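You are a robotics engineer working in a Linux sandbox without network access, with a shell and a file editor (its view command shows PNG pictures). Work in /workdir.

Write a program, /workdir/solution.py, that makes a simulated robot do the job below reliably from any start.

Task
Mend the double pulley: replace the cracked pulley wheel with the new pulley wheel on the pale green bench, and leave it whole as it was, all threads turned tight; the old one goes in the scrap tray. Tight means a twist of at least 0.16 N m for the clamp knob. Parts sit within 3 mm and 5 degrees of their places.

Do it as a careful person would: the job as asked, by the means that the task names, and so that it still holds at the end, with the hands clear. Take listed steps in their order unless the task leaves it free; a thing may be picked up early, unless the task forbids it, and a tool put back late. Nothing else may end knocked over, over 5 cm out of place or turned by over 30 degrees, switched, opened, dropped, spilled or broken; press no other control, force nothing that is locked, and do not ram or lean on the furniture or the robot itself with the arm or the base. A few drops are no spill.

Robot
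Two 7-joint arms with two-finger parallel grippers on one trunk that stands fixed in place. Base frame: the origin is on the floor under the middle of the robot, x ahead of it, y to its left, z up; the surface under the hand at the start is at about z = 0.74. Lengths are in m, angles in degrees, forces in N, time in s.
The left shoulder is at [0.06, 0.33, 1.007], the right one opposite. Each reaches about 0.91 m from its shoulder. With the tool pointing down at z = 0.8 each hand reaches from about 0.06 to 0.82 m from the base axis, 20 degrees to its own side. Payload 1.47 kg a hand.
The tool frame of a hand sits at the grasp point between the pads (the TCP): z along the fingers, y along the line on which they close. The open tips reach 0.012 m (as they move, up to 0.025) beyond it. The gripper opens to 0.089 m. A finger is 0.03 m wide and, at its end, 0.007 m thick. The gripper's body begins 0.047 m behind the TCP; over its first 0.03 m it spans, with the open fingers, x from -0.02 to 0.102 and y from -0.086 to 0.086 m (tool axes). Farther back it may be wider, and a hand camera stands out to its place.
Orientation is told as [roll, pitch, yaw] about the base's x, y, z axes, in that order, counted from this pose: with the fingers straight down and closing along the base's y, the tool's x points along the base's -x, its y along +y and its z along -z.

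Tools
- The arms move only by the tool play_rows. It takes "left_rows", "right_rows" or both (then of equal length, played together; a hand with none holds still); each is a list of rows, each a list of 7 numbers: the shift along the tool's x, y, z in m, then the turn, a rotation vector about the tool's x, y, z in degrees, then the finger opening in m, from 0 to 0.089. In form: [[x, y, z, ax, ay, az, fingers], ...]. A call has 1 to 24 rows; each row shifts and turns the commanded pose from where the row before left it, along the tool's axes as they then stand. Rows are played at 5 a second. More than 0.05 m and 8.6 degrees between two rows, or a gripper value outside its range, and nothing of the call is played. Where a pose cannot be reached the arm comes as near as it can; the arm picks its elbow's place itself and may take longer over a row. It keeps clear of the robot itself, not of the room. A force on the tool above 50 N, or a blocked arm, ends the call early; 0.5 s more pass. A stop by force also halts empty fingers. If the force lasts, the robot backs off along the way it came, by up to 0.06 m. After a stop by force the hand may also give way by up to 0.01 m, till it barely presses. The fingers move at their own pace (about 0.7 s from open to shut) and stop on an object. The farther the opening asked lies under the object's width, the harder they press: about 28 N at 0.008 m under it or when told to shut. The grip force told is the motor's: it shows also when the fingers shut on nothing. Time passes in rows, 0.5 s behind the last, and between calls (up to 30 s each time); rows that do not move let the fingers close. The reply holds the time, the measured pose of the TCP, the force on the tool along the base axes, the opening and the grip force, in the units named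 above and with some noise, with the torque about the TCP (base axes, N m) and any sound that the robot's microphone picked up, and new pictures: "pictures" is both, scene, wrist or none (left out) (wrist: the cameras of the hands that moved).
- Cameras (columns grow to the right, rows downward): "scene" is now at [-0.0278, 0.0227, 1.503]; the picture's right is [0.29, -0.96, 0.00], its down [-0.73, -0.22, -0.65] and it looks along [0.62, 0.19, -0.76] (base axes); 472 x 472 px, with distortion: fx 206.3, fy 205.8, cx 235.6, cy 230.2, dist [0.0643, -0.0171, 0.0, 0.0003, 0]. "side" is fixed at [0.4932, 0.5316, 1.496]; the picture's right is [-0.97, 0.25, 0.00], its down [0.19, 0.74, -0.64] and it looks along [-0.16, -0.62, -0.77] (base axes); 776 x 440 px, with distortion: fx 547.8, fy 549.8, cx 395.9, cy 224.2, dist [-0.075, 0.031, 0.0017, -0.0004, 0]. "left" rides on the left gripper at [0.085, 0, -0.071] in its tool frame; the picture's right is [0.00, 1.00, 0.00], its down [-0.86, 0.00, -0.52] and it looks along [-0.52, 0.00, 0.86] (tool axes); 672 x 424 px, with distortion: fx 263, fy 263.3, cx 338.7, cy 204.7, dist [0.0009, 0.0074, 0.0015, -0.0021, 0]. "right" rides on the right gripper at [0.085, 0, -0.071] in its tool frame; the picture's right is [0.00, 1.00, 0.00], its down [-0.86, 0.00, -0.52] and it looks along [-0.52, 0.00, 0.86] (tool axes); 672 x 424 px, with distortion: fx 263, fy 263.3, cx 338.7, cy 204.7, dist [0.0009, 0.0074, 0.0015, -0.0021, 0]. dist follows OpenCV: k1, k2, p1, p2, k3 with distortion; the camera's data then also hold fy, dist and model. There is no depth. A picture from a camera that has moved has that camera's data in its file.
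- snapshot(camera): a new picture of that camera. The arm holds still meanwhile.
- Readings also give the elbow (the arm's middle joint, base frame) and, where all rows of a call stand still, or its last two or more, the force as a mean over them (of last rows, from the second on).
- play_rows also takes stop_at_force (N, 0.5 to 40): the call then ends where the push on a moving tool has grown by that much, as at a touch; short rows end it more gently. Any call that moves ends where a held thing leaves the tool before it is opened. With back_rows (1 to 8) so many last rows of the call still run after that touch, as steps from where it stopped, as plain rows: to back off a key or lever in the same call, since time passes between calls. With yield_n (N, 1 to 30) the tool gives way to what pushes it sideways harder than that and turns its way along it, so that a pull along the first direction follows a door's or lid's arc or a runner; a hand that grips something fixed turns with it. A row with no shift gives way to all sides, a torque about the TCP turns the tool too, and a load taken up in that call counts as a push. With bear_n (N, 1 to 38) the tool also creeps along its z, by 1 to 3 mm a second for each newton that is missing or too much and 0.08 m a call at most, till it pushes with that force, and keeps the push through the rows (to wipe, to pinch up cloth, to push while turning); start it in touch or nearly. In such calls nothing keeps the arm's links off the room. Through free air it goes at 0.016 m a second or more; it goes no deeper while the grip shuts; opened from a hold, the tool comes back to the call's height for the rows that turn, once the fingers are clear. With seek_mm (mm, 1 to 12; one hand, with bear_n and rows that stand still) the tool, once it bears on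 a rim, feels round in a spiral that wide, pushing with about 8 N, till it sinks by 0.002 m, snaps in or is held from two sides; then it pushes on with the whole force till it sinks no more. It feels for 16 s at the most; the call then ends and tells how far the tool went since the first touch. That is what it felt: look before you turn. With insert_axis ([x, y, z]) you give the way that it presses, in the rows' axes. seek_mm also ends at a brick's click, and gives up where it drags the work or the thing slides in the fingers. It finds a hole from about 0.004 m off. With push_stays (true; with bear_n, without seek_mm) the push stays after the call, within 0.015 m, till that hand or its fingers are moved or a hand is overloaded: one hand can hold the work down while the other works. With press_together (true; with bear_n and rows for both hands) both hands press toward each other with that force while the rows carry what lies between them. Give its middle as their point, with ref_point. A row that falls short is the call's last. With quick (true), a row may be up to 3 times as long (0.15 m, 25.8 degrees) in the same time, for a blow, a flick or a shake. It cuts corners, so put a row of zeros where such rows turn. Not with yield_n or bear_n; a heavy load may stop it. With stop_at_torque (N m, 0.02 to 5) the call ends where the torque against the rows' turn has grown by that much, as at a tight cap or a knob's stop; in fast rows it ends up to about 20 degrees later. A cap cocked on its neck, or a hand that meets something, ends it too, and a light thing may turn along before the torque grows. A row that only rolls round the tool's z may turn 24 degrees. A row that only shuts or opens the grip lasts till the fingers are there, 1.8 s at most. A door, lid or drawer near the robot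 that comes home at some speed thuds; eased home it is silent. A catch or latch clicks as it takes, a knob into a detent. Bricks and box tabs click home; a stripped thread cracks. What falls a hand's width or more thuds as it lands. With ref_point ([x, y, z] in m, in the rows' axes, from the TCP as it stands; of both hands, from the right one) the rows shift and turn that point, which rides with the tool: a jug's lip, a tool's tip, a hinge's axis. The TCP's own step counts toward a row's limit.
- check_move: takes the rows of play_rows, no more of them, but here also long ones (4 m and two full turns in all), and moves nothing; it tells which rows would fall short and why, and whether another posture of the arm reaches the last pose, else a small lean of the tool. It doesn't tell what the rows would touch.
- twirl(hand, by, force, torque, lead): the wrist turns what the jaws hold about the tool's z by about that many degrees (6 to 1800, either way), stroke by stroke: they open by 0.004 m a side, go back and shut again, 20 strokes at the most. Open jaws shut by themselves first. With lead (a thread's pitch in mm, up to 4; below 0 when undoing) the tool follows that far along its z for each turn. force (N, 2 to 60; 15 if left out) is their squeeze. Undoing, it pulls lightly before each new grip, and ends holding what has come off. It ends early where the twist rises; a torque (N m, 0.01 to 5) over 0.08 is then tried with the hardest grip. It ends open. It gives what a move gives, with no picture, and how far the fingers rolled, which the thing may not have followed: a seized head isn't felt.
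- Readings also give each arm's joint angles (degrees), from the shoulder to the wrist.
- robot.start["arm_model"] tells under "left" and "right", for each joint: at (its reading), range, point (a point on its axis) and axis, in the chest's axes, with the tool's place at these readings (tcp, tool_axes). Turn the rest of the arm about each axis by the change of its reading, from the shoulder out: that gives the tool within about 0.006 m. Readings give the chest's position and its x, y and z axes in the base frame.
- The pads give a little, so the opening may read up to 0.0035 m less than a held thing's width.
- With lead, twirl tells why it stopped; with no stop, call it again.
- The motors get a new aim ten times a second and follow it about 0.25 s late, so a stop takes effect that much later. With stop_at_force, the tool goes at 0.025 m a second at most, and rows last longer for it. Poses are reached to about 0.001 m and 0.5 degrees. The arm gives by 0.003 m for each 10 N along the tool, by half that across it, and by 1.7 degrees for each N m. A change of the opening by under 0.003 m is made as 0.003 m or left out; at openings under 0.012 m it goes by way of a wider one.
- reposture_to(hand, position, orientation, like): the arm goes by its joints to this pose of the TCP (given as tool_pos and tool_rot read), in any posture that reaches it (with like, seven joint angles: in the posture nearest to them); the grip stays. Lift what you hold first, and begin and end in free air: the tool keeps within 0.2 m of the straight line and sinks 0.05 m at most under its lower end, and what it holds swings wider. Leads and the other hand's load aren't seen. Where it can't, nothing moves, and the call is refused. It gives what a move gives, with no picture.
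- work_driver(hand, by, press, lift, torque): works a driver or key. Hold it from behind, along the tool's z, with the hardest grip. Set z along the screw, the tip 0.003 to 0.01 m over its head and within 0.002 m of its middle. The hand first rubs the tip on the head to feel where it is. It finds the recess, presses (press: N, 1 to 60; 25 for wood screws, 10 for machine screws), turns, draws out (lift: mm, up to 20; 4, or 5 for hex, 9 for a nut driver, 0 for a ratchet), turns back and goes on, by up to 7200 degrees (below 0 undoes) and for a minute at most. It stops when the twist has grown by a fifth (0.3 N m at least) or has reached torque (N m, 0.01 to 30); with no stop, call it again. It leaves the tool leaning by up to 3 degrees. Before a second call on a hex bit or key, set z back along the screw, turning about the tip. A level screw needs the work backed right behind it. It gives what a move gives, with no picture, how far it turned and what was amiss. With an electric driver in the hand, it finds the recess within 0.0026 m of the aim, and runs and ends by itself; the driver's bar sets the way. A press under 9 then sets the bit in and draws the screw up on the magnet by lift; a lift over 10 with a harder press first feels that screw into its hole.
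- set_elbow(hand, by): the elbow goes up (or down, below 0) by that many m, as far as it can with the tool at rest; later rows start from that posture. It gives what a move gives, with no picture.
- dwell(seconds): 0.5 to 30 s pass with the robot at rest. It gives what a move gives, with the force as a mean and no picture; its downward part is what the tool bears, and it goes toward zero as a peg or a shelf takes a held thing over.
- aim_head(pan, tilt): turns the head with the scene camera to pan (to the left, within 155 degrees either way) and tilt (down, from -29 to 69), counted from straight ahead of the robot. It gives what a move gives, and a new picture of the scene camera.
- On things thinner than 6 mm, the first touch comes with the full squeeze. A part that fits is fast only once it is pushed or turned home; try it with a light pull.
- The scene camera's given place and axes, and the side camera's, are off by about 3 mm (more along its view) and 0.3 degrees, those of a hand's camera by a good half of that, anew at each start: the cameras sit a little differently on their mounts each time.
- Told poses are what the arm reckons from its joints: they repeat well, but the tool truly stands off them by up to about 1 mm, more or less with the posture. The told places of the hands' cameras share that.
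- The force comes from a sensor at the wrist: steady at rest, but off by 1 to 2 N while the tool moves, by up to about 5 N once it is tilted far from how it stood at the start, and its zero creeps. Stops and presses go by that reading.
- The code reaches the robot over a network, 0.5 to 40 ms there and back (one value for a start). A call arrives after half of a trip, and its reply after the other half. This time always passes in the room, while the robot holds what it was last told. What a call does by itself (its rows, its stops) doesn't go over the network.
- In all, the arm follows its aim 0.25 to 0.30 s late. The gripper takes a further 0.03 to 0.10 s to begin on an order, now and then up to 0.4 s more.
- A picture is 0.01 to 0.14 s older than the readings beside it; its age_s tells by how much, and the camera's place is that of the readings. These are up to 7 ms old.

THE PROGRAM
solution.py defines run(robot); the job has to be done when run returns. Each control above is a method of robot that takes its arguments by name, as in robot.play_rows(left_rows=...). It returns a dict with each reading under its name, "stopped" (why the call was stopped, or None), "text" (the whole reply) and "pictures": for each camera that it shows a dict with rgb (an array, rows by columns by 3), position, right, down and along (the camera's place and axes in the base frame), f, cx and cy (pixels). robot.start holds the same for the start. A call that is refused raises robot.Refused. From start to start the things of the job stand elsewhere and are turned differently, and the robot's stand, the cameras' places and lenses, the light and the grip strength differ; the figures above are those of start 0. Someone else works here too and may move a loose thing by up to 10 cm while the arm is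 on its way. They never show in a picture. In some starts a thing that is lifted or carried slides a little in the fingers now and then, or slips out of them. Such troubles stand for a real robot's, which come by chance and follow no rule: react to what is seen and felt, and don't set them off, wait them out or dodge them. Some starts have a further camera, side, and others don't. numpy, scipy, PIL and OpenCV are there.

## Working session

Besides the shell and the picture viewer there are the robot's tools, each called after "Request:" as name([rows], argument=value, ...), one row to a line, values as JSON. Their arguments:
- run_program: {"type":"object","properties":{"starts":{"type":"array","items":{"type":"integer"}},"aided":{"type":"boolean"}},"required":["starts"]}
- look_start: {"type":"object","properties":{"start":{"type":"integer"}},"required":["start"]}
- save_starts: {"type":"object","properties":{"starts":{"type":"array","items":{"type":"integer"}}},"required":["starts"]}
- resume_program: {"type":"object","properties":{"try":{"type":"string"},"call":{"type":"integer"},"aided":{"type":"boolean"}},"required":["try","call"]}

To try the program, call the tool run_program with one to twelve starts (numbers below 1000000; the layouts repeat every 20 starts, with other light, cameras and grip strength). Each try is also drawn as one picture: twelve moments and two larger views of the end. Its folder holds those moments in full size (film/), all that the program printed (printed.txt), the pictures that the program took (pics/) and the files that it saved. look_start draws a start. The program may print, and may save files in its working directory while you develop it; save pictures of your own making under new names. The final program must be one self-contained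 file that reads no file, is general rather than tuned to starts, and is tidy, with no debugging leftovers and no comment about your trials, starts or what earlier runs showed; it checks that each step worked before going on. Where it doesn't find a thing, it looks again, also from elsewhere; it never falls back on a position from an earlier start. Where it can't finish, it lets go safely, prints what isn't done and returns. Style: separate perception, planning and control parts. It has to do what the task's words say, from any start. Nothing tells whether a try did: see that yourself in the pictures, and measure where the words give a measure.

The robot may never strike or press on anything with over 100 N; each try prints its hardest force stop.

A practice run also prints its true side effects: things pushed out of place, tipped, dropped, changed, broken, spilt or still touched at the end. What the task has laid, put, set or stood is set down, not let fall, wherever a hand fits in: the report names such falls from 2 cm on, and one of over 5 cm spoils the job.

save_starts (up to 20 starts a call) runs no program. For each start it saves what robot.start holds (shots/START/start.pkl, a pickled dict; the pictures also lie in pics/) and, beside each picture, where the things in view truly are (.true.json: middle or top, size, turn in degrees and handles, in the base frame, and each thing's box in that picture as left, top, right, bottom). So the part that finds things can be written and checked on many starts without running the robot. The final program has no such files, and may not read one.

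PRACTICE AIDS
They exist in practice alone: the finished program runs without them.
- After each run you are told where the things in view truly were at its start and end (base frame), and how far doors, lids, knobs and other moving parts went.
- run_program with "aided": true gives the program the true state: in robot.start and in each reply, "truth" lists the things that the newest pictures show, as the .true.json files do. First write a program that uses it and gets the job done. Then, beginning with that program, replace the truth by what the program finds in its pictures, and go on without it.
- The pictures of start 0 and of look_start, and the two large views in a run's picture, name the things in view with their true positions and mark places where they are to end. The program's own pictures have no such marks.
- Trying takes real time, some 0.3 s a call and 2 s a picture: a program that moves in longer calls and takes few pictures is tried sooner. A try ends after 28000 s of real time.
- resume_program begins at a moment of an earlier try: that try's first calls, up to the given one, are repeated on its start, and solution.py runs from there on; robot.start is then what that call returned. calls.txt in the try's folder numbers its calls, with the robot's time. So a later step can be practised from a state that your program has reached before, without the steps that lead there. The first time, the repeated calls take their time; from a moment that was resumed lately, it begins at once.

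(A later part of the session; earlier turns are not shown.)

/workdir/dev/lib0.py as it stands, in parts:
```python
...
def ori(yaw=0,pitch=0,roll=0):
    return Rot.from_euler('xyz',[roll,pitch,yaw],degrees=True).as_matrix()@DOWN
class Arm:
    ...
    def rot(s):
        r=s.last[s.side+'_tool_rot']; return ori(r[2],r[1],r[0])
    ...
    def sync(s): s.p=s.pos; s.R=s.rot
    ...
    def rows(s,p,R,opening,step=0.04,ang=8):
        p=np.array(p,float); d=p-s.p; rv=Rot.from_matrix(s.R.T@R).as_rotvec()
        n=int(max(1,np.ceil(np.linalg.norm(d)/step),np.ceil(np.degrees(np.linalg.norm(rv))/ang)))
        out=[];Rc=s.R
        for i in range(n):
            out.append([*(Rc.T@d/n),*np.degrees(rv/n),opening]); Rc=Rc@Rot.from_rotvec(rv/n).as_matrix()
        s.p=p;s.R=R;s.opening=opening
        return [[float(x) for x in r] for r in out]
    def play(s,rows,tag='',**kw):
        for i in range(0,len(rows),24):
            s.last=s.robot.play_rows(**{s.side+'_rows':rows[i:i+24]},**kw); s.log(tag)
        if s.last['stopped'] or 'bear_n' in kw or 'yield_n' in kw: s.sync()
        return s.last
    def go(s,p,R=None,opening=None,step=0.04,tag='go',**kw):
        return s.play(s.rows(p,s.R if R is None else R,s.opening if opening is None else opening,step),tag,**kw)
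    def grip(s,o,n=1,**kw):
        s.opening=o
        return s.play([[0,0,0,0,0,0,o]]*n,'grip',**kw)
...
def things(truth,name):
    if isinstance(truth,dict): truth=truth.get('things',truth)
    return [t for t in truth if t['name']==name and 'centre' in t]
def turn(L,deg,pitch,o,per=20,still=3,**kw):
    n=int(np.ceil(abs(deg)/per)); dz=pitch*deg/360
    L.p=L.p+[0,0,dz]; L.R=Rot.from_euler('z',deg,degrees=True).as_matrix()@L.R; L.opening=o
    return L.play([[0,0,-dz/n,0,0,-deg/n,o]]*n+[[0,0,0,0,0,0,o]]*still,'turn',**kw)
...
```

```bash
cd /workdir; cat > dev/aided_body.py <<'E'
import json
N=[0]; SEEN={}
def look(A,tag):
    r=A.robot.snapshot(camera=A.side); pic=r['pictures'][A.side]; A.truth=r['truth']; N[0]+=1
    meta={k:(v.tolist() if hasattr(v,'tolist') else v) for k,v in pic.items() if k!='rgb'}
    print('PIC',json.dumps(dict(tag=tag,side=A.side,cam=meta,pos=r[A.side+'_tool_pos'],rot=r[A.side+'_tool_rot'],w=r[A.side+'_grip_width'],truth=[t for t in r['truth'] if 'roller' not in t['name'] and 'centre' in t])))
    for t in r['truth']:
        if 'centre' in t and (t['name']=='scrap tray' or (t['name']=='pulley wheel' and t['centre'][2]<0.76)): SEEN[t['name']]=t
def near(A,name,p):
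    c=things(A.truth,name)
    return min(c,key=lambda t:np.linalg.norm(np.array(t['centre'])[:len(p)]-p)) if c else None
def held(A,name,tag):
    look(A,'held '+name+' '+tag); t=near(A,name,A.pos)
    if t is None: print('HELD',name,tag,'unseen',A.width); return None
    off=np.array(t['centre'])-A.pos
    print('HELD',name,tag,np.round(A.rot.T@off*1000,1),'tilt',t['tilt'],'w',A.width,t['centre']); return off if np.linalg.norm(off)<0.04 else None
W={'clamp knob':(0.028,0.0225),'cover plate':(0.034,0.0215),'brass spacer':(0.02,0.0215),'pulley wheel':(0.058,0.014),'cracked pulley wheel':(0.058,0.014)}
class Lost(Exception): pass
def pick(A,name,p,yaw=90):
    w,dz=W[name]
    for i in range(4):
        A.go([*p[:2],0.875],ori(yaw),opening=w+0.016); look(A,'over '+name); t=near(A,name,np.array(p))
        d=np.linalg.norm(np.array(t['centre'][:2])-p[:2]); p=np.array(t['centre'])
        if name=='cover plate': yaw=t['yaw']%180
        if name=='clamp knob': yaw=60+t['yaw']%60
        if d>0.004: print('MOVED',name,d,t); continue
        A.go([*p[:2],min(0.875,p[2]+dz+0.04)]); look(A,'near '+name); t=near(A,name,p)
        d=np.linalg.norm(np.array(t['centre'][:2])-p[:2]); p=np.array(t['centre'])
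        if d>0.004: print('MOVED late',name,d,t); A.go([*A.p[:2],0.875]); continue
        break
    A.go([*p[:2],p[2]+dz],stop_at_force=8); look(A,'at '+name); A.grip(w-0.008,2); held(A,name,'gripped')
    A.go([*p[:2],0.875],step=0.008)
    if held(A,name,'lifted') is None: raise Lost(name)
def put(A,name,xy,z,yaw=90):
    w,dz=W[name]
    A.go([*xy,0.875],ori(yaw))
    if held(A,name,'carried') is None: raise Lost(name)
    A.go([*xy,z+dz+0.012]); held(A,name,'lowered'); A.go([*xy,z+dz-0.006],step=0.002,stop_at_force=3); A.grip(w+0.014); look(A,'put '+name); A.go([*xy,0.875],ori(yaw))
def insert(A,name,xy):
    w,dz=W[name]
    A.go([*xy,0.875],ori(90)); A.sync(); A.go([*xy,0.868],ori(90)); off=held(A,name,'over stud')
    if off is None: raise Lost(name)
    A.go([*(xy-off[:2]),0.86],ori(90)); A.play([[0,0,0,0,0,0,A.opening]]*5,'INS '+name,bear_n=5,seek_mm=3); held(A,name,'inserted')
def run(robot):
    L=Arm(robot,'left'); Rr=Arm(robot,'right')
    c=np.array(things(robot.start['truth'],'cover plate')[0]['centre'][:2]); A=c+[0,0.04]; B=c-[0,0.04]
    Rr.go([c[0]-0.12,c[1]-0.25,1.0]); L.go([c[0]-0.12,c[1]+0.2,1.0]); look(Rr,'survey'); look(L,'survey')
    Rr.go([0.33,-0.42,1.08]); L.go([c[0]-0.1,c[1],0.98]); look(L,'survey')
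    L.go([c[0]+0.02,c[1]+0.22,1.03]); look(L,'survey')
    tray=np.array(SEEN['scrap tray']['centre'][:2]); new=np.array(SEEN['pulley wheel']['centre'])
    obst=[(tray,0.08),(new[:2],0.04)]; spots={}
    G=np.array([[x,y] for x in np.arange(-0.18,-0.104,0.005) for y in np.arange(-0.2,0.22,0.005)]+[[x,y] for x in np.arange(-0.1,0.0,0.005) for y in np.arange(0.18,0.2,0.005)])+c
    for n,r in (('plate',0.06),('A',0.025),('B',0.025),('spacer',0.02)):
        cl=np.min([np.linalg.norm(G-p,axis=1)-q for p,q in obst],axis=0)-r
        g=G[np.argmax(np.minimum(cl,0.03)-0.02*np.linalg.norm(G-c-[0,0.05],axis=1))]; spots[n]=g; obst.append((g,r))
    try:
        for n,xy in (('A',A),('B',B)):
            L.go([*xy,0.88],ori(90),opening=0.06); look(L,'knob90'); L.go([*xy,0.88],ori(210)); look(L,'knob210'); L.go([*xy,0.839],ori(210)); look(L,'knoblow210'); L.go([*xy,0.839],ori(90)); look(L,'knoblow90'); L.go([*xy,0.839],ori(30)); look(L,'knoblow30')
            for i in range(30):
                L.grip(0.02); turn(L,180,0.00125,0.02,per=23,still=0)
                if i>=9:
                    p=L.p.copy();R=L.R.copy()
                    r=L.play(L.rows(p+[0,0,0.003],R,0.02)+[[0,0,0,0,0,0,0.02]]*3,'pull')
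                    if r['left_mean force'][2]>-2.5: break
                    L.go(p,R)
                L.grip(0.042); turn(L,-180,0,0.042,per=23,still=0)
            print('STROKES',i+1)
            held(L,'clamp knob','free'); L.go([*xy,0.875],step=0.006); L.go(L.p,ori(90))
            if held(L,'clamp knob','lifted') is None: raise Lost('knob')
            put(L,'clamp knob',spots[n],0.7505)
        pick(L,'cover plate',[*c,0.802]); put(L,'cover plate',spots['plate'],0.744)
        pick(L,'brass spacer',[*B,0.793]); put(L,'brass spacer',spots['spacer'],0.745)
        pick(L,'cracked pulley wheel',[*B,0.779]); L.go([*tray,0.875]); look(L,'tray')
        t=SEEN['scrap tray']; print('TRAYMOVE',np.array(t['centre'][:2])-tray); put(L,'cracked pulley wheel',np.array(t['centre'][:2]),0.753,t['yaw']%180)
        pick(L,'pulley wheel',new,yaw=90 if new[0]<c[0]+0.05 else 260); L.go([min(L.p[0],c[0]),*L.p[1:]]); insert(L,'pulley wheel',B); L.grip(0.074); L.go([*B,0.875],ori(90))
        pick(L,'brass spacer',[*spots['spacer'],0.745]); insert(L,'brass spacer',B); L.grip(0.035); L.go([*B,0.875],ori(90))
        pick(L,'cover plate',[*spots['plate'],0.744]); insert(L,'cover plate',c); L.grip(0.05); L.go([*c,0.875],ori(90))
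        for n,xy in (('A',A),('B',B)):
            pick(L,'clamp knob',[*spots[n],0.75]); insert(L,'clamp knob',xy)
            L.grip(0.042); L.sync(); z=L.p[2]
            for i in range(16):
                L.go([*xy,z],ori(120)); L.go([*xy,z],ori(210)); L.grip(0.02)
                if i<2: L.go(L.p-[0,0,0.001])
                r=turn(L,-180,0.00125,0.02,per=15,stop_at_torque=0.12,still=0); z-=0.000625
                if r['stopped']: break
                L.grip(0.042)
            print('STROKES',i+1)
            for i in range(12):
                r=turn(L,-2.5,0,0.02); print('TQ',r['left_ft_torque'][2],r['left_tool_rot'][2],L.width)
                if r['left_ft_torque'][2]>0.36: break
            L.grip(0.045); L.go([*xy,0.875],ori(90)); look(L,'done')
    except Lost as e:
        print('LOST',e); L.go([*L.p[:2],0.95],opening=0.089); look(L,'lost'); L.go([c[0]-0.08,c[1],0.95],ori(0)); look(L,'lost')
E
cat dev/lib0.py dev/aided_body.py > solution.py; echo "
_run=run
def run(robot):
    _run(robot); print(('.'*100+'\n')*0+' '*3000)" >> solution.py
```

```text
(no output)
```

Request:
run_program(starts=[1,2,3,4,5,6,7,8], aided=true)

```text
start 1: the program crashed; ended at 2 s after 3 calls; force stops 0; side effects: none; picture: runs/007_start1/film.png
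truly, at the start (base frame, m): cover plate middle [0.57, 0.13, 0.802], turned -90.0 degrees; pulley wheel middle [0.57, 0.17, 0.779], turned -90.0 degrees; pulley wheel middle [0.495, 0.296, 0.749], turned -116.0 degrees; clamp knob middle [0.57, 0.17, 0.817], turned -90.0 degrees; clamp knob middle [0.57, 0.09, 0.817], turned -90.0 degrees; cracked pulley wheel middle [0.57, 0.09, 0.779], turned -90.0 degrees; scrap tray top [0.557, -0.079, 0.744], turned -106.0 degrees; ribbed roller middle [0.452, -0.225, 0.768], turned -90.0 degrees; scrap tray middle [0.557, -0.079, 0.755], turned -106.0 degrees; ribbed roller middle [0.53, -0.225, 0.768], turned -90.0 degrees; smooth roller middle [0.608, -0.225, 0.768], turned -90.0 degrees; knobbly roller middle [0.452, -0.295, 0.768], turned -90.0 degrees; knobbly roller middle [0.53, -0.295, 0.768], turned -90.0 degrees; ribbed roller middle [0.608, -0.295, 0.768], turned -90.0 degrees; ribbed roller middle [0.452, -0.365, 0.768], turned -90.0 degrees; knobbly roller middle [0.53, -0.365, 0.768], turned -90.0 degrees
truly, at the end (base frame, m): cover plate middle [0.57, 0.13, 0.802], turned -90.0 degrees; pulley wheel middle [0.57, 0.17, 0.779], turned -90.0 degrees; pulley wheel middle [0.495, 0.296, 0.749], turned -116.0 degrees; clamp knob middle [0.57, 0.17, 0.817], turned -90.0 degrees; clamp knob middle [0.57, 0.09, 0.817], turned -90.0 degrees; cracked pulley wheel middle [0.57, 0.09, 0.779], turned -90.0 degrees; scrap tray top [0.557, -0.079, 0.744], turned -106.0 degrees; ribbed roller middle [0.452, -0.225, 0.768], turned -90.0 degrees; ribbed roller middle [0.53, -0.225, 0.768], turned -90.0 degrees; scrap tray middle [0.557, -0.079, 0.755], turned -106.0 degrees; knobbly roller middle [0.452, -0.295, 0.768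], turned -90.0 degrees; smooth roller middle [0.608, -0.225, 0.768], turned -90.0 degrees; knobbly roller middle [0.53, -0.295, 0.768], turned -90.0 degrees; ribbed roller middle [0.608, -0.295, 0.768], turned -90.0 degrees; ribbed roller middle [0.452, -0.365, 0.768], turned -90.0 degrees; knobbly roller middle [0.53, -0.365, 0.768], turned -90.0 degrees
go t 1.0 [0.4497, -0.1199, 1.0001] [0.1, -0.2, 0.2] F [-0.2, 0.1, 0.1] T [-0.01, -0.03, 0.01] w 0.0888 0.1 mF None stop  []
go t 2.4 [0.4496, 0.33, 0.999] [-0.1, 0.1, 0.1] F [0.7, 0.0, -0.1] T [0.01, 0.1, 0.0] w 0.0888 0.0 mF None stop  []
Traceback (most recent call last):
  File "solution.py", line 154, in run
    _run(robot); print(('.'*100+'\n')*0+' '*3000)
    ~~~~^^^^^^^
  File "solution.py", line 104, in run
    Rr.go([c[0]-0.12,c[1]-0.25,1.0]); L.go([c[0]-0.12,c[1]+0.2,1.0]); look(Rr,'survey'); look(L,'survey')
                                                                      ~~~~^^^^^^^^^^^^^
  File "solution.py", line 63, in look
    print('PIC',json.dumps(dict(tag=tag,side=A.side,cam=meta,pos=r[A.side+'_tool_pos'],rot=r[A.side+'_tool_rot'],w=r[A.side+'_grip_width'],truth=[t for t in r['truth'] if 'roller' not in t['name'] and 'centre' in t])))
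                                                                 ~^^^^^^^^^^^^^^^^^^^^
KeyError: 'right_tool_pos'

start 2: the program crashed; ended at 2 s after 3 calls; force stops 0; side effects: none; picture: runs/007_start2/film.png
truly, at the start (base frame, m): cover plate middle [0.57, 0.08, 0.802], turned -90.0 degrees; pulley wheel middle [0.57, 0.12, 0.779], turned -90.0 degrees; pulley wheel middle [0.727, 0.301, 0.749], turned 54.0 degrees; clamp knob middle [0.57, 0.12, 0.817], turned -90.0 degrees; clamp knob middle [0.57, 0.04, 0.817], turned -90.0 degrees; cracked pulley wheel middle [0.57, 0.04, 0.779], turned -90.0 degrees; scrap tray top [0.515, -0.141, 0.744], turned -68.0 degrees; scrap tray middle [0.515, -0.141, 0.755], turned -68.0 degrees; ribbed roller middle [0.452, -0.275, 0.768], turned -90.0 degrees; ribbed roller middle [0.53, -0.275, 0.768], turned -90.0 degrees; smooth roller middle [0.608, -0.275, 0.768], turned -90.0 degrees; knobbly roller middle [0.452, -0.345, 0.768], turned -90.0 degrees; knobbly roller middle [0.53, -0.345, 0.768], turned -90.0 degrees; leaflet middle [0.746, 0.015, 0.873], turned -86.0 degrees; ribbed roller middle [0.608, -0.345, 0.768], turned -90.0 degrees; ribbed roller middle [0.452, -0.415, 0.768], turned -90.0 degrees
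truly, at the end (base frame, m): cover plate middle [0.57, 0.08, 0.802], turned -90.0 degrees; pulley wheel middle [0.57, 0.12, 0.779], turned -90.0 degrees; pulley wheel middle [0.727, 0.301, 0.749], turned 54.0 degrees; clamp knob middle [0.57, 0.12, 0.817], turned -90.0 degrees; clamp knob middle [0.57, 0.04, 0.817], turned -90.0 degrees; cracked pulley wheel middle [0.57, 0.04, 0.779], turned -90.0 degrees; scrap tray top [0.515, -0.141, 0.744], turned -68.0 degrees; ribbed roller middle [0.452, -0.275, 0.768], turned -90.0 degrees; scrap tray middle [0.515, -0.141, 0.755], turned -68.0 degrees; ribbed roller middle [0.53, -0.275, 0.768], turned -90.0 degrees; knobbly roller middle [0.452, -0.345, 0.768], turned -90.0 degrees; smooth roller middle [0.608, -0.275, 0.768], turned -90.0 degrees; knobbly roller middle [0.53, -0.345, 0.768], turned -90.0 degrees; ribbed roller middle [0.608, -0.345, 0.768], turned -90.0 degrees; ribbed roller middle [0.452, -0.415, 0.768], turned -90.0 degrees; knobbly roller middle [0.53, -0.415, 0.768], turned -90.0 degrees
go t 1.0 [0.4497, -0.1693, 0.9999] [0.1, 0.0, -0.1] F [0.1, -0.1, 0.0] T [0.02, 0.03, 0.0] w 0.0888 0.1 mF None stop  []
go t 2.2 [0.4499, 0.2796, 1.0001] [0.0, 0.0, 0.0] F [-0.5, -0.3, -0.2] T [0.03, -0.06, 0.0] w 0.0888 0.1 mF None stop  []
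Traceback (most recent call last):
  File "solution.py", line 154, in run
    _run(robot); print(('.'*100+'\n')*0+' '*3000)
    ~~~~^^^^^^^
  File "solution.py", line 104, in run
    Rr.go([c[0]-0.12,c[1]-0.25,1.0]); L.go([c[0]-0.12,c[1]+0.2,1.0]); look(Rr,'survey'); look(L,'survey')
                                                                      ~~~~^^^^^^^^^^^^^
  File "solution.py", line 63, in look
    print('PIC',json.dumps(dict(tag=tag,side=A.side,cam=meta,pos=r[A.side+'_tool_pos'],rot=r[A.side+'_tool_rot'],w=r[A.side+'_grip_width'],truth=[t for t in r['truth'] if 'roller' not in t['name'] and 'centre' in t])))
                                                                 ~^^^^^^^^^^^^^^^^^^^^
KeyError: 'right_tool_pos'

start 3: the program crashed; ended at 3 s after 3 calls; force stops 0; side effects: none; picture: runs/007_start3/film.png
truly, at the start (base frame, m): cover plate middle [0.52, 0.08, 0.802], turned -90.0 degrees; pulley wheel middle [0.52, 0.12, 0.779], turned -90.0 degrees; pulley wheel middle [0.457, 0.269, 0.749], turned -55.0 degrees; clamp knob middle [0.52, 0.12, 0.817], turned -90.0 degrees; clamp knob middle [0.52, 0.04, 0.817], turned -90.0 degrees; cracked pulley wheel middle [0.52, 0.04, 0.779], turned -90.0 degrees; scrap tray top [0.486, -0.154, 0.744], turned -86.0 degrees; ribbed roller middle [0.402, -0.275, 0.768], turned -90.0 degrees; scrap tray middle [0.486, -0.154, 0.755], turned -86.0 degrees; ribbed roller middle [0.48, -0.275, 0.768], turned -90.0 degrees; knobbly roller middle [0.402, -0.345, 0.768], turned -90.0 degrees; smooth roller middle [0.558, -0.275, 0.768], turned -90.0 degrees; knobbly roller middle [0.48, -0.345, 0.768], turned -90.0 degrees; light switch rocker middle [0.833, 0.1, 1.143],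 turned to 7.0 degrees (shut -7.0, open 7.0); leaflet middle [0.734, 0.017, 0.873], turned -89.0 degrees; ribbed roller middle [0.558, -0.345, 0.768], turned -90.0 degrees
truly, at the end (base frame, m): cover plate middle [0.52, 0.08, 0.802], turned -90.0 degrees; pulley wheel middle [0.52, 0.12, 0.779], turned -90.0 degrees; pulley wheel middle [0.457, 0.269, 0.749], turned -55.0 degrees; clamp knob middle [0.52, 0.12, 0.817], turned -90.0 degrees; clamp knob middle [0.52, 0.04, 0.817], turned -90.0 degrees; cracked pulley wheel middle [0.52, 0.04, 0.779], turned -90.0 degrees; scrap tray top [0.486, -0.154, 0.744], turned -86.0 degrees; ribbed roller middle [0.402, -0.275, 0.768], turned -90.0 degrees; scrap tray middle [0.486, -0.154, 0.755], turned -86.0 degrees; ribbed roller middle [0.48, -0.275, 0.768], turned -90.0 degrees; knobbly roller middle [0.402, -0.345, 0.768], turned -90.0 degrees; smooth roller middle [0.558, -0.275, 0.768], turned -90.0 degrees; knobbly roller middle [0.48, -0.345, 0.768], turned -90.0 degrees; ribbed roller middle [0.558, -0.345, 0.768], turned -90.0 degrees; ribbed roller middle [0.402, -0.415, 0.768], turned -90.0 degrees; knobbly roller middle [0.48, -0.415, 0.768], turned -90.0 degrees
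truly, parts that move: light switch rocker turns from -7 (shut) to 7 (open) degrees: 7 at the start, 7 to 7 on the way, 7 at the end
go t 1.4 [0.3998, -0.1704, 0.9994] [0.1, 0.1, 0.0] F [-0.1, -0.1, 0.0] T [0.0, -0.01, 0.0] w 0.0888 0.1 mF None stop  []
go t 2.8 [0.4, 0.2795, 0.9993] [0.0, 0.0, 0.1] F [0.2, 0.3, 0.0] T [-0.03, 0.03, 0.0] w 0.0888 0.1 mF None stop  []
Traceback (most recent call last):
  File "solution.py", line 154, in run
    _run(robot); print(('.'*100+'\n')*0+' '*3000)
    ~~~~^^^^^^^
  File "solution.py", line 104, in run
    Rr.go([c[0]-0.12,c[1]-0.25,1.0]); L.go([c[0]-0.12,c[1]+0.2,1.0]); look(Rr,'survey'); look(L,'survey')
                                                                      ~~~~^^^^^^^^^^^^^
  File "solution.py", line 63, in look
    print('PIC',json.dumps(dict(tag=tag,side=A.side,cam=meta,pos=r[A.side+'_tool_pos'],rot=r[A.side+'_tool_rot'],w=r[A.side+'_grip_width'],truth=[t for t in r['truth'] if 'roller' not in t['name'] and 'centre' in t])))
                                                                 ~^^^^^^^^^^^^^^^^^^^^
KeyError: 'right_tool_pos'

start 4: the program crashed; ended at 2 s after 3 calls; force stops 0; side effects: none; picture: runs/007_start4/film.png
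truly, at the start (base frame, m): cover plate middle [0.52, 0.13, 0.802], turned -90.0 degrees; pulley wheel middle [0.52, 0.17, 0.779], turned -90.0 degrees; pulley wheel middle [0.425, 0.281, 0.749], turned 126.0 degrees; clamp knob middle [0.52, 0.17, 0.817], turned -90.0 degrees; clamp knob middle [0.52, 0.09, 0.817], turned -90.0 degrees; cracked pulley wheel middle [0.52, 0.09, 0.779], turned -90.0 degrees; scrap tray top [0.456, -0.08, 0.744], turned -99.0 degrees; scrap tray middle [0.456, -0.08, 0.755], turned -99.0 degrees; ribbed roller middle [0.48, -0.225, 0.768], turned -90.0 degrees; ribbed roller middle [0.402, -0.225, 0.768], turned -90.0 degrees; smooth roller middle [0.558, -0.225, 0.768], turned -90.0 degrees; knobbly roller middle [0.48, -0.295, 0.768], turned -90.0 degrees; knobbly roller middle [0.402, -0.295, 0.768], turned -90.0 degrees; ribbed roller middle [0.558, -0.295, 0.768], turned -90.0 degrees; leaflet middle [0.688, 0.056, 0.873], turned -94.0 degrees; knobbly roller middle [0.48, -0.365, 0.768], turned -90.0 degrees
truly, at the end (base frame, m): cover plate middle [0.52, 0.13, 0.802], turned -90.0 degrees; pulley wheel middle [0.52, 0.17, 0.779], turned -90.0 degrees; pulley wheel middle [0.425, 0.281, 0.749], turned 126.0 degrees; clamp knob middle [0.52, 0.17, 0.817], turned -90.0 degrees; clamp knob middle [0.52, 0.09, 0.817], turned -90.0 degrees; cracked pulley wheel middle [0.52, 0.09, 0.779], turned -90.0 degrees; scrap tray top [0.456, -0.08, 0.744], turned -99.0 degrees; ribbed roller middle [0.402, -0.225, 0.768], turned -90.0 degrees; scrap tray middle [0.456, -0.08, 0.755], turned -99.0 degrees; ribbed roller middle [0.48, -0.225, 0.768], turned -90.0 degrees; knobbly roller middle [0.402, -0.295, 0.768], turned -90.0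 degrees; smooth roller middle [0.558, -0.225, 0.768], turned -90.0 degrees; knobbly roller middle [0.48, -0.295, 0.768], turned -90.0 degrees; ribbed roller middle [0.558, -0.295, 0.768], turned -90.0 degrees; ribbed roller middle [0.402, -0.365, 0.768], turned -90.0 degrees; knobbly roller middle [0.48, -0.365, 0.768], turned -90.0 degrees
go t 1.1 [0.3999, -0.1198, 0.9995] [0.1, -0.1, -0.2] F [0.1, -0.2, -0.2] T [0.02, 0.02, 0.0] w 0.0887 0.0 mF None stop  []
go t 2.2 [0.3992, 0.3301, 0.9989] [-0.1, 0.0, 0.0] F [0.0, -0.2, 0.1] T [0.04, 0.01, 0.01] w 0.0887 0.0 mF None stop  []
Traceback (most recent call last):
  File "solution.py", line 154, in run
    _run(robot); print(('.'*100+'\n')*0+' '*3000)
    ~~~~^^^^^^^
  File "solution.py", line 104, in run
    Rr.go([c[0]-0.12,c[1]-0.25,1.0]); L.go([c[0]-0.12,c[1]+0.2,1.0]); look(Rr,'survey'); look(L,'survey')
                                                                      ~~~~^^^^^^^^^^^^^
  File "solution.py", line 63, in look
    print('PIC',json.dumps(dict(tag=tag,side=A.side,cam=meta,pos=r[A.side+'_tool_pos'],rot=r[A.side+'_tool_rot'],w=r[A.side+'_grip_width'],truth=[t for t in r['truth'] if 'roller' not in t['name'] and 'centre' in t])))
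                                                                 ~^^^^^^^^^^^^^^^^^^^^
KeyError: 'right_tool_pos'

start 5: the program crashed; ended at 3 s after 3 calls; force stops 0; side effects: none; picture: runs/007_start5/film.png
truly, at the start (base frame, m): cover plate middle [0.47, 0.08, 0.802], turned -90.0 degrees; pulley wheel middle [0.47, 0.12, 0.779], turned -90.0 degrees; pulley wheel middle [0.366, -0.01, 0.749], turned 79.0 degrees; clamp knob middle [0.47, 0.12, 0.817], turned -90.0 degrees; clamp knob middle [0.47, 0.04, 0.817], turned -90.0 degrees; cracked pulley wheel middle [0.47, 0.04, 0.779], turned -90.0 degrees; scrap tray top [0.443, -0.13, 0.744], turned -77.0 degrees; scrap tray middle [0.443, -0.13, 0.755], turned -77.0 degrees; ribbed roller middle [0.352, -0.275, 0.768], turned -90.0 degrees; ribbed roller middle [0.43, -0.275, 0.768], turned -90.0 degrees; leaflet middle [0.636, 0.023, 0.873], turned -92.0 degrees; smooth roller middle [0.508, -0.275, 0.768], turned -90.0 degrees; knobbly roller middle [0.352, -0.345, 0.768], turned -90.0 degrees; knobbly roller middle [0.43, -0.345, 0.768], turned -90.0 degrees; ribbed roller middle [0.508, -0.345, 0.768], turned -90.0 degrees
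truly, at the end (base frame, m): cover plate middle [0.47, 0.08, 0.802], turned -90.0 degrees; pulley wheel middle [0.47, 0.12, 0.779], turned -90.0 degrees; pulley wheel middle [0.366, -0.01, 0.749], turned 79.0 degrees; clamp knob middle [0.47, 0.12, 0.817], turned -90.0 degrees; clamp knob middle [0.47, 0.04, 0.817], turned -90.0 degrees; cracked pulley wheel middle [0.47, 0.04, 0.779], turned -90.0 degrees; scrap tray top [0.443, -0.13, 0.744], turned -77.0 degrees; ribbed roller middle [0.352, -0.275, 0.768], turned -90.0 degrees; ribbed roller middle [0.43, -0.275, 0.768], turned -90.0 degrees; scrap tray middle [0.443, -0.13, 0.755], turned -77.0 degrees; knobbly roller middle [0.352, -0.345, 0.768], turned -90.0 degrees; smooth roller middle [0.508, -0.275, 0.768], turned -90.0 degrees; knobbly roller middle [0.43, -0.345, 0.768], turned -90.0 degrees; ribbed roller middle [0.508, -0.345, 0.768], turned -90.0 degrees; ribbed roller middle [0.352, -0.415, 0.768], turned -90.0 degrees; knobbly roller middle [0.43, -0.415, 0.768], turned -90.0 degrees
go t 1.4 [0.3499, -0.1705, 0.9999] [0.0, 0.2, 0.1] F [0.1, 0.1, 0.1] T [-0.02, 0.01, 0.0] w 0.0888 0.0 mF None stop  []
go t 2.8 [0.3499, 0.2801, 0.9992] [-0.1, 0.1, 0.1] F [0.3, 0.3, 0.4] T [-0.06, 0.06, 0.01] w 0.0888 0.1 mF None stop  []
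Traceback (most recent call last):
  File "solution.py", line 154, in run
    _run(robot); print(('.'*100+'\n')*0+' '*3000)
    ~~~~^^^^^^^
  File "solution.py", line 104, in run
    Rr.go([c[0]-0.12,c[1]-0.25,1.0]); L.go([c[0]-0.12,c[1]+0.2,1.0]); look(Rr,'survey'); look(L,'survey')
                                                                      ~~~~^^^^^^^^^^^^^
  File "solution.py", line 63, in look
    print('PIC',json.dumps(dict(tag=tag,side=A.side,cam=meta,pos=r[A.side+'_tool_pos'],rot=r[A.side+'_tool_rot'],w=r[A.side+'_grip_width'],truth=[t for t in r['truth'] if 'roller' not in t['name'] and 'centre' in t])))
                                                                 ~^^^^^^^^^^^^^^^^^^^^
KeyError: 'right_tool_pos'

start 6: the program crashed; ended at 3 s after 3 calls; force stops 0; side effects: none; picture: runs/007_start6/film.png
truly, at the start (base frame, m): cover plate middle [0.47, 0.13, 0.802], turned -90.0 degrees; pulley wheel middle [0.47, 0.17, 0.779], turned -90.0 degrees; pulley wheel middle [0.413, 0.309, 0.749], turned -126.0 degrees; clamp knob middle [0.47, 0.17, 0.817], turned -90.0 degrees; clamp knob middle [0.47, 0.09, 0.817], turned -90.0 degrees; cracked pulley wheel middle [0.47, 0.09, 0.779], turned -90.0 degrees; scrap tray top [0.388, -0.079, 0.744], turned -72.0 degrees; scrap tray middle [0.388, -0.079, 0.755], turned -72.0 degrees; ribbed roller middle [0.43, -0.225, 0.768], turned -90.0 degrees; smooth roller middle [0.508, -0.225, 0.768], turned -90.0 degrees; leaflet middle [0.668, 0.042, 0.873], turned -92.0 degrees; ribbed roller middle [0.352, -0.225, 0.768], turned -90.0 degrees; knobbly roller middle [0.43, -0.295, 0.768], turned -90.0 degrees; ribbed roller middle [0.508, -0.295, 0.768], turned -90.0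 degrees; knobbly roller middle [0.352, -0.295, 0.768], turned -90.0 degrees; knobbly roller middle [0.43, -0.365, 0.768], turned -90.0 degrees
truly, at the end (base frame, m): cover plate middle [0.47, 0.13, 0.802], turned -90.0 degrees; pulley wheel middle [0.47, 0.17, 0.779], turned -90.0 degrees; pulley wheel middle [0.413, 0.309, 0.749], turned -126.0 degrees; clamp knob middle [0.47, 0.17, 0.817], turned -90.0 degrees; clamp knob middle [0.47, 0.09, 0.817], turned -90.0 degrees; cracked pulley wheel middle [0.47, 0.09, 0.779], turned -90.0 degrees; scrap tray top [0.388, -0.079, 0.744], turned -72.0 degrees; ribbed roller middle [0.352, -0.225, 0.768], turned -90.0 degrees; scrap tray middle [0.388, -0.079, 0.755], turned -72.0 degrees; ribbed roller middle [0.43, -0.225, 0.768], turned -90.0 degrees; knobbly roller middle [0.352, -0.295, 0.768], turned -90.0 degrees; smooth roller middle [0.508, -0.225, 0.768], turned -90.0 degrees; knobbly roller middle [0.43, -0.295, 0.768], turned -90.0 degrees; ribbed roller middle [0.508, -0.295, 0.768], turned -90.0 degrees; ribbed roller middle [0.352, -0.365, 0.768], turned -90.0 degrees; knobbly roller middle [0.43, -0.365, 0.768], turned -90.0 degrees
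go t 1.4 [0.3498, -0.1197, 1.0004] [0.0, 0.0, -0.1] F [-0.6, 0.1, 0.1] T [-0.01, -0.08, 0.0] w 0.0888 0.1 mF None stop  []
go t 2.8 [0.3503, 0.3299, 1.0001] [0.0, -0.3, 0.1] F [-0.1, -0.2, -0.2] T [0.02, -0.02, 0.0] w 0.0888 0.0 mF None stop  []
Traceback (most recent call last):
  File "solution.py", line 154, in run
    _run(robot); print(('.'*100+'\n')*0+' '*3000)
    ~~~~^^^^^^^
  File "solution.py", line 104, in run
    Rr.go([c[0]-0.12,c[1]-0.25,1.0]); L.go([c[0]-0.12,c[1]+0.2,1.0]); look(Rr,'survey'); look(L,'survey')
                                                                      ~~~~^^^^^^^^^^^^^
  File "solution.py", line 63, in look
    print('PIC',json.dumps(dict(tag=tag,side=A.side,cam=meta,pos=r[A.side+'_tool_pos'],rot=r[A.side+'_tool_rot'],w=r[A.side+'_grip_width'],truth=[t for t in r['truth'] if 'roller' not in t['name'] and 'centre' in t])))
                                                                 ~^^^^^^^^^^^^^^^^^^^^
KeyError: 'right_tool_pos'

start 7: the program crashed; ended at 3 s after 3 calls; force stops 0; side effects: none; picture: runs/007_start7/film.png
truly, at the start (base frame, m): cover plate middle [0.52, 0.03, 0.802], turned -90.0 degrees; pulley wheel middle [0.52, 0.07, 0.779], turned -90.0 degrees; pulley wheel middle [0.404, 0.106, 0.749], turned -105.0 degrees; clamp knob middle [0.52, 0.07, 0.817], turned -90.0 degrees; clamp knob middle [0.52, -0.01, 0.817], turned -90.0 degrees; cracked pulley wheel middle [0.52, -0.01, 0.779], turned -90.0 degrees; scrap tray top [0.386, -0.096, 0.744], turned -85.0 degrees; scrap tray middle [0.386, -0.096, 0.755], turned -85.0 degrees; ribbed roller middle [0.402, -0.325, 0.768], turned -90.0 degrees; ribbed roller middle [0.48, -0.325, 0.768], turned -90.0 degrees; knobbly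 roller middle [0.402, -0.395, 0.768], turned -90.0 degrees; smooth roller middle [0.558, -0.325, 0.768], turned -90.0 degrees; knobbly roller middle [0.48, -0.395, 0.768], turned -90.0 degrees; leaflet middle [0.721, -0.051, 0.873], turned -95.0 degrees
truly, at the end (base frame, m): cover plate middle [0.52, 0.03, 0.802], turned -90.0 degrees; pulley wheel middle [0.52, 0.07, 0.779], turned -90.0 degrees; pulley wheel middle [0.404, 0.106, 0.749], turned -105.0 degrees; clamp knob middle [0.52, 0.07, 0.817], turned -90.0 degrees; clamp knob middle [0.52, -0.01, 0.817], turned -90.0 degrees; cracked pulley wheel middle [0.52, -0.01, 0.779], turned -90.0 degrees; scrap tray top [0.386, -0.096, 0.744], turned -85.0 degrees; ribbed roller middle [0.402, -0.325, 0.768], turned -90.0 degrees; ribbed roller middle [0.48, -0.325, 0.768], turned -90.0 degrees; scrap tray middle [0.386, -0.096, 0.755], turned -85.0 degrees; knobbly roller middle [0.402, -0.395, 0.768], turned -90.0 degrees; smooth roller middle [0.558, -0.325, 0.768], turned -90.0 degrees; knobbly roller middle [0.48, -0.395, 0.768], turned -90.0 degrees; ribbed roller middle [0.558, -0.395, 0.768], turned -90.0 degrees; ribbed roller middle [0.402, -0.465, 0.768], turned -90.0 degrees; knobbly roller middle [0.48, -0.465, 0.768], turned -90.0 degrees
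go t 1.4 [0.4004, -0.2198, 1.0001] [0.0, 0.1, 0.1] F [0.4, -0.3, 0.1] T [0.04, 0.04, 0.01] w 0.0888 0.1 mF None stop  []
go t 2.8 [0.3997, 0.2305, 0.9997] [-0.1, 0.1, 0.1] F [-0.4, -0.2, -0.2] T [0.05, -0.07, 0.0] w 0.0888 0.1 mF None stop  []
Traceback (most recent call last):
  File "solution.py", line 154, in run
    _run(robot); print(('.'*100+'\n')*0+' '*3000)
    ~~~~^^^^^^^
  File "solution.py", line 104, in run
    Rr.go([c[0]-0.12,c[1]-0.25,1.0]); L.go([c[0]-0.12,c[1]+0.2,1.0]); look(Rr,'survey'); look(L,'survey')
                                                                      ~~~~^^^^^^^^^^^^^
  File "solution.py", line 63, in look
    print('PIC',json.dumps(dict(tag=tag,side=A.side,cam=meta,pos=r[A.side+'_tool_pos'],rot=r[A.side+'_tool_rot'],w=r[A.side+'_grip_width'],truth=[t for t in r['truth'] if 'roller' not in t['name'] and 'centre' in t])))
                                                                 ~^^^^^^^^^^^^^^^^^^^^
KeyError: 'right_tool_pos'

start 8: the program crashed; ended at 3 s after 3 calls; force stops 0; side effects: none; picture: runs/007_start8/film.png
truly, at the start (base frame, m): cover plate middle [0.47, 0.18, 0.802], turned -90.0 degrees; pulley wheel middle [0.47, 0.22, 0.779], turned -90.0 degrees; pulley wheel middle [0.36, 0.235, 0.749], turned -68.0 degrees; clamp knob middle [0.47, 0.22, 0.817], turned -90.0 degrees; clamp knob middle [0.47, 0.14, 0.817], turned -90.0 degrees; cracked pulley wheel middle [0.47, 0.14, 0.779], turned -90.0 degrees; scrap tray top [0.441, -0.02, 0.744], turned -103.0 degrees; scrap tray middle [0.441, -0.02, 0.755], turned -103.0 degrees; ribbed roller middle [0.43, -0.175, 0.768], turned -90.0 degrees; smooth roller middle [0.508, -0.175, 0.768], turned -90.0 degrees; ribbed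 roller middle [0.352, -0.175, 0.768], turned -90.0 degrees; leaflet middle [0.657, 0.192, 0.873], turned -87.0 degrees; knobbly roller middle [0.43, -0.245, 0.768], turned -90.0 degrees; ribbed roller middle [0.508, -0.245, 0.768], turned -90.0 degrees; knobbly roller middle [0.352, -0.245, 0.768], turned -90.0 degrees; knobbly roller middle [0.43, -0.315, 0.768], turned -90.0 degrees
truly, at the end (base frame, m): cover plate middle [0.47, 0.18, 0.802], turned -90.0 degrees; pulley wheel middle [0.47, 0.22, 0.779], turned -90.0 degrees; pulley wheel middle [0.36, 0.235, 0.749], turned -68.0 degrees; clamp knob middle [0.47, 0.22, 0.817], turned -90.0 degrees; clamp knob middle [0.47, 0.14, 0.817], turned -90.0 degrees; cracked pulley wheel middle [0.47, 0.14, 0.779], turned -90.0 degrees; scrap tray top [0.441, -0.02, 0.744], turned -103.0 degrees; ribbed roller middle [0.352, -0.175, 0.768], turned -90.0 degrees; ribbed roller middle [0.43, -0.175, 0.768], turned -90.0 degrees; scrap tray middle [0.441, -0.02, 0.755], turned -103.0 degrees; knobbly roller middle [0.352, -0.245, 0.768], turned -90.0 degrees; smooth roller middle [0.508, -0.175, 0.768], turned -90.0 degrees; knobbly roller middle [0.43, -0.245, 0.768], turned -90.0 degrees; ribbed roller middle [0.508, -0.245, 0.768], turned -90.0 degrees; ribbed roller middle [0.352, -0.315, 0.768], turned -90.0 degrees; knobbly roller middle [0.43, -0.315, 0.768], turned -90.0 degrees
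go t 1.6 [0.3501, -0.0701, 0.9991] [0.1, -0.2, 0.0] F [0.1, 0.4, 0.1] T [-0.05, 0.02, 0.0] w 0.0888 0.1 mF None stop  []
go t 2.9 [0.3498, 0.3794, 0.9995] [-0.2, -0.1, -0.1] F [0.1, -0.2, 0.2] T [0.02, 0.01, 0.01] w 0.0888 0.0 mF None stop  []
Traceback (most recent call last):
  File "solution.py", line 154, in run
    _run(robot); print(('.'*100+'\n')*0+' '*3000)
    ~~~~^^^^^^^
  File "solution.py", line 104, in run
    Rr.go([c[0]-0.12,c[1]-0.25,1.0]); L.go([c[0]-0.12,c[1]+0.2,1.0]); look(Rr,'survey'); look(L,'survey')
                                                                      ~~~~^^^^^^^^^^^^^
  File "solution.py", line 63, in look
    print('PIC',json.dumps(dict(tag=tag,side=A.side,cam=meta,pos=r[A.side+'_tool_pos'],rot=r[A.side+'_tool_rot'],w=r[A.side+'_grip_width'],truth=[t for t in r['truth'] if 'roller' not in t['name'] and 'centre' in t])))
                                                                 ~^^^^^^^^^^^^^^^^^^^^
KeyError: 'right_tool_pos'
```

```bash
cd /workdir; ls runs; for d in runs/007*  runs/00[89]* runs/01*; do echo == $d; grep -E "^(MOVED|LOST|STROKES|TRAYMOVE)" $d/printed.txt | cut -c1-200 | tr '\n' ';'; echo; grep ^TQ $d/printed.txt | cut -d' ' -f2 | tr '\n' ' '; echo; done
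```

```text
002_start0
003_start0
004_start0
005_start0
006_start0
007_start1
007_start2
007_start3
007_start4
007_start5
007_start6
007_start7
007_start8
== runs/007_start1


== runs/007_start2


== runs/007_start3


== runs/007_start4


== runs/007_start5


== runs/007_start6


== runs/007_start7


== runs/007_start8


== runs/00[89]*


== runs/01*

grep: runs/00[89]*/printed.txt: No such file or directory
grep: runs/00[89]*/printed.txt: No such file or directory
grep: runs/01*/printed.txt: No such file or directory
grep: runs/01*/printed.txt: No such file or directory
```

```bash
cd /workdir; rm -rf runs/007*; sed -i "s/pos=r\[A.side+'_tool_pos'\],rot=r\[A.side+'_tool_rot'\],w=r\[A.side+'_grip_width'\]/pos=A.last[A.side+'_tool_pos'],rot=A.last[A.side+'_tool_rot'],w=A.width/" dev/aided_body.py; cat dev/lib0.py dev/aided_body.py > solution.py; echo "
_run=run
def run(robot):
    _run(robot); print(' '*3000+'.')" >> solution.py; df -h . | tail -1
```

```text
/dev/vda        252G  1.5G   80G   2% /
```

Request:
run_program(starts=[1], aided=true)

```text
start 1: the program ran to its end; ended at 300 s after 226 calls; force stops 4, the hardest at 73 N; side effects: none; picture: runs/008_start1/film.png
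truly, at the start (base frame, m): cover plate middle [0.57, 0.13, 0.802], turned -90.0 degrees; pulley wheel middle [0.57, 0.17, 0.779], turned -90.0 degrees; pulley wheel middle [0.495, 0.296, 0.749], turned -116.0 degrees; clamp knob middle [0.57, 0.17, 0.817], turned -90.0 degrees; clamp knob middle [0.57, 0.09, 0.817], turned -90.0 degrees; cracked pulley wheel middle [0.57, 0.09, 0.779], turned -90.0 degrees; scrap tray top [0.557, -0.079, 0.744], turned -106.0 degrees; ribbed roller middle [0.452, -0.225, 0.768], turned -90.0 degrees; scrap tray middle [0.557, -0.079, 0.755], turned -106.0 degrees; ribbed roller middle [0.53, -0.225, 0.768], turned -90.0 degrees; smooth roller middle [0.608, -0.225, 0.768], turned -90.0 degrees; knobbly roller middle [0.452, -0.295, 0.768], turned -90.0 degrees; knobbly roller middle [0.53, -0.295, 0.768], turned -90.0 degrees; ribbed roller middle [0.608, -0.295, 0.768], turned -90.0 degrees; ribbed roller middle [0.452, -0.365, 0.768], turned -90.0 degrees; knobbly roller middle [0.53, -0.365, 0.768], turned -90.0 degrees
truly, at the end (base frame, m): cover plate middle [0.465, 0.166, 0.744], turned -90.0 degrees; pulley wheel middle [0.57, 0.17, 0.779], turned -90.0 degrees; brass spacer middle [0.57, 0.17, 0.793], turned -90.0 degrees; pulley wheel middle [0.495, 0.296, 0.749], turned -116.0 degrees; brass spacer middle [0.395, 0.08, 0.745], turned -90.0 degrees; clamp knob middle [0.466, 0.05, 0.75], turned 150.0 degrees; clamp knob middle [0.404, 0.266, 0.75], turned 150.0 degrees; cracked pulley wheel middle [0.559, -0.066, 0.753], turned -106.0 degrees; scrap tray top [0.557, -0.079, 0.744], turned -106.0 degrees; scrap tray middle [0.557, -0.079, 0.755], turned -106.0 degrees; leaflet middle [0.788, 0.149, 0.873],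 turned -90.0 degrees; ribbed roller middle [0.452, -0.365, 0.768], turned -90.0 degrees; keeper rail middle [0.37, -0.53, 0.747], turned -92.0 degrees; knobbly roller middle [0.452, -0.295, 0.768], turned -90.0 degrees; keeper rail middle [0.422, -0.53, 0.747], turned -88.0 degrees; knobbly roller middle [0.53, -0.365, 0.768], turned -90.0 degrees
truly, parts that move: light switch rocker turns from -7 (shut) to 7 (open) degrees: 7 at the start, 7 to 7 on the way, 7 at the end
                                                                                                                                                                                                                                                                                                                                                                                                                                                                                                                                                                                                                                                                                                                                                                                                                                                                                                                                                                                                                                                                                                                                                                                                                                                                                                                                                                                                                                                                                                                                                                                                                                                                                                                                                                                                                                                                                                                                                                                           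                                                                                                                                                                                                                                                                                                                                                                                                                                                                                                                                                                                                       .
```

```bash
cd /workdir; cat > dev/rep0.sh <<'E'
for d in "$@"; do echo == $d; grep -E "^(MOVED|LOST|STROKES|TRAYMOVE)" $d/printed.txt | cut -c1-150 | tr '\n' ';'; echo; grep ^TQ $d/printed.txt | cut -d' ' -f2 | tr '\n' ' '; echo; done
E
sh dev/rep0.sh runs/008*; grep ^HELD runs/008*/printed.txt | cut -c1-100
```

```text
== runs/008_start1
STROKES 12;STROKES 12;TRAYMOVE [0. 0.];LOST pulley wheel;

HELD clamp knob free [-0.1  0.5 22.6] tilt 0 w 0.0277 [0.57, 0.17, 0.828]
HELD clamp knob lifted [ 0.6  0.3 23. ] tilt 0 w 0.0277 [0.57, 0.17, 0.854]
HELD clamp knob carried [ 0.2  0.7 22.7] tilt 0 w 0.0277 [0.464, 0.05, 0.854]
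HELD clamp knob lowered [ 0.   0.5 23.6] tilt 0 w 0.0277 [0.465, 0.051, 0.764]
HELD clamp knob free [-2.  -0.2 23.3] tilt 0 w 0.0277 [0.569, 0.09, 0.828]
HELD clamp knob lifted [-0.8  0.3 23.8] tilt 0 w 0.0277 [0.569, 0.091, 0.853]
HELD clamp knob carried [-1.5 -0.2 23. ] tilt 0 w 0.0277 [0.404, 0.266, 0.854]
HELD clamp knob lowered [-1.2  0.3 23. ] tilt 0 w 0.0277 [0.404, 0.266, 0.763]
HELD cover plate gripped [-0.5 -0.1 20.9] tilt 0 w 0.034 [0.57, 0.13, 0.802]
HELD cover plate lifted [-0.8  0.1 20.6] tilt 0 w 0.034 [0.57, 0.131, 0.854]
HELD cover plate carried [-0.5  0.2 21. ] tilt 0 w 0.034 [0.465, 0.166, 0.854]
HELD cover plate lowered [-0.5  0.5 21.3] tilt 0 w 0.034 [0.464, 0.166, 0.756]
HELD brass spacer gripped [ 0.5 -0.3 21.2] tilt 0 w 0.0201 [0.57, 0.09, 0.793]
HELD brass spacer lifted [-0.1 -0.3 20.9] tilt 0 w 0.0201 [0.57, 0.09, 0.854]
HELD brass spacer carried [ 0.1  0.3 20.9] tilt 0 w 0.0201 [0.394, 0.08, 0.854]
HELD brass spacer lowered [-0.4  0.4 21.5] tilt 0 w 0.0201 [0.394, 0.08, 0.757]
HELD cracked pulley wheel gripped [ 1.  -0.3 14. ] tilt 0 w 0.0581 [0.57, 0.09, 0.779]
HELD cracked pulley wheel lifted [ 0.8 -0.5 13.9] tilt 0 w 0.0581 [0.57, 0.09, 0.861]
HELD cracked pulley wheel carried [ 0.7  0.2 14.5] tilt 0 w 0.0581 [0.559, -0.066, 0.861]
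HELD cracked pulley wheel lowered [ 0.3 -0.4 13.8] tilt 0 w 0.0581 [0.559, -0.066, 0.766]
HELD pulley wheel gripped [-93.   -4.4  41.9] tilt 0 w 0.0554 [0.57, 0.17, 0.779]
HELD pulley wheel lifted [-91.5   0.1  39.8] tilt 0 w 0.0584 [0.57, 0.17, 0.779]
```

```bash
cd /workdir; grep -v ^PIC runs/008*/printed.txt | grep -A22 "HELD cracked pulley wheel lifted" | sed 's/ T \[[^]]*\]//; s/ mF None//' | cut -c1-330
```

```text
HELD cracked pulley wheel lifted [ 0.8 -0.5 13.9] tilt 0 w 0.0581 [0.57, 0.09, 0.861]
go t 277.4 [0.559, -0.0654, 0.8754] [-0.1, 0.0, 90.6] F [0.1, 0.0, -0.7] w 0.0581 27.7 stop  ['left hand out of reach, approached as far as the arm can: row 5 (row 5: joint 1 at its end (1 is at the shoulder); short by 0.013 m and 0.0 degrees)']
TRAYMOVE [0. 0.]
go t 278.4 [0.5593, -0.0654, 0.8755] [-0.1, 0.0, 74.6] F [0.0, 0.4, -0.6] w 0.0581 27.4 stop  []
HELD cracked pulley wheel carried [ 0.7  0.2 14.5] tilt 0 w 0.0581 [0.559, -0.066, 0.861]
go t 279.7 [0.5587, -0.0656, 0.7798] [-0.1, 0.0, 74.7] F [0.3, 0.3, -0.6] w 0.0581 28.3 stop  []
HELD cracked pulley wheel lowered [ 0.3 -0.4 13.8] tilt 0 w 0.0581 [0.559, -0.066, 0.766]
go t 282.1 [0.5597, -0.0657, 0.7669] [-0.1, 0.0, 74.7] F [0.4, 0.2, 0.4] w 0.0581 27.0 stop stopped in row 9 (left hand): the force on the tool changed by as much as was asked; the c []
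grip t 283.0 [0.5597, -0.0657, 0.7669] [-0.1, 0.0, 74.7] F [0.3, 0.2, 0.2] w 0.0719 0.0 mF [0.4, 0.23, 0.31] stop  []
go t 284.1 [0.5589, -0.0716, 0.8228] [-0.1, 0.1, 74.2] F [0.0, 0.5, -0.2] w 0.0719 0.2 stop  ['left hand out of reach, approached as far as the arm can: row 2 (row 2: joint 1 at its end (1 is at the shoulder); short by 0.017 m and 0.0 degrees)']
go t 286.1 [0.5318, 0.0845, 0.8215] [-0.7, 2.4, 78.9] F [4.6, -2.3, -1.6] w 0.0799 2.3 stop stopped in row 6 (left hand): the force on the tool passed its limit at 73 N (the readings ['stops so far: 1, the hardest at 73 N']
go t 287.0 [0.5329, 0.0862, 0.8224] [-1.3, 3.7, 76.6] F [1.9, -0.4, -0.7] w 0.0772 0.1 stop stopped in row 2 (left hand): the force on the tool passed its limit at 66 N (the readings ['stops so far: 2, the hardest at 73 N']
go t 288.0 [0.5341, 0.0861, 0.8228] [-1.7, 3.9, 76.7] F [8.0, -3.0, -1.7] w 0.0749 3.7 stop stopped in row 1 (left hand): the force on the tool changed by as much as was asked; the c ['stops so far: 2, the hardest at 73 N']
grip t 293.7 [0.5432, 0.0841, 0.8273] [-3.0, 4.2, 76.9] F [28.7, -13.0, -0.7] w 0.0554 14.7 mF [27.83, -12.59, -0.71] stop  ['stops so far: 2, the hardest at 73 N']
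HELD pulley wheel gripped [-93.   -4.4  41.9] tilt 0 w 0.0554 [0.57, 0.17, 0.779]
go t 294.8 [0.541, 0.0869, 0.8279] [-3.1, 5.1, 74.9] F [0.3, 0.4, 0.1] w 0.064 2.4 stop stopped in row 3 (left hand): the force on the tool passed its limit at 67 N (the readings ['stops so far: 3, the hardest at 73 N']
go t 295.9 [0.5421, 0.0879, 0.8284] [-3.5, 6.2, 72.8] F [0.5, 0.9, 0.0] w 0.0584 0.1 stop stopped in row 4 (left hand): the force on the tool passed its limit at 66 N (the readings ['stops so far: 4, the hardest at 73 N']
HELD pulley wheel lifted [-91.5   0.1  39.8] tilt 0 w 0.0584 [0.57, 0.17, 0.779]
LOST pulley wheel
go t 297.3 [0.5416, 0.0883, 0.9514] [-3.8, 6.2, 72.9] F [-0.1, 0.0, -0.1] w 0.0888 0.1 stop  ['stops so far: 4, the hardest at 73 N']
go t 299.9 [0.4895, 0.1305, 0.9502] [0.0, 0.0, 0.0] F [0.3, 0.2, -0.1] w 0.0888 0.0 stop  ['stops so far: 4, the hardest at 73 N']
                                                                                                                                                                                                                                                                                                                                          
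```

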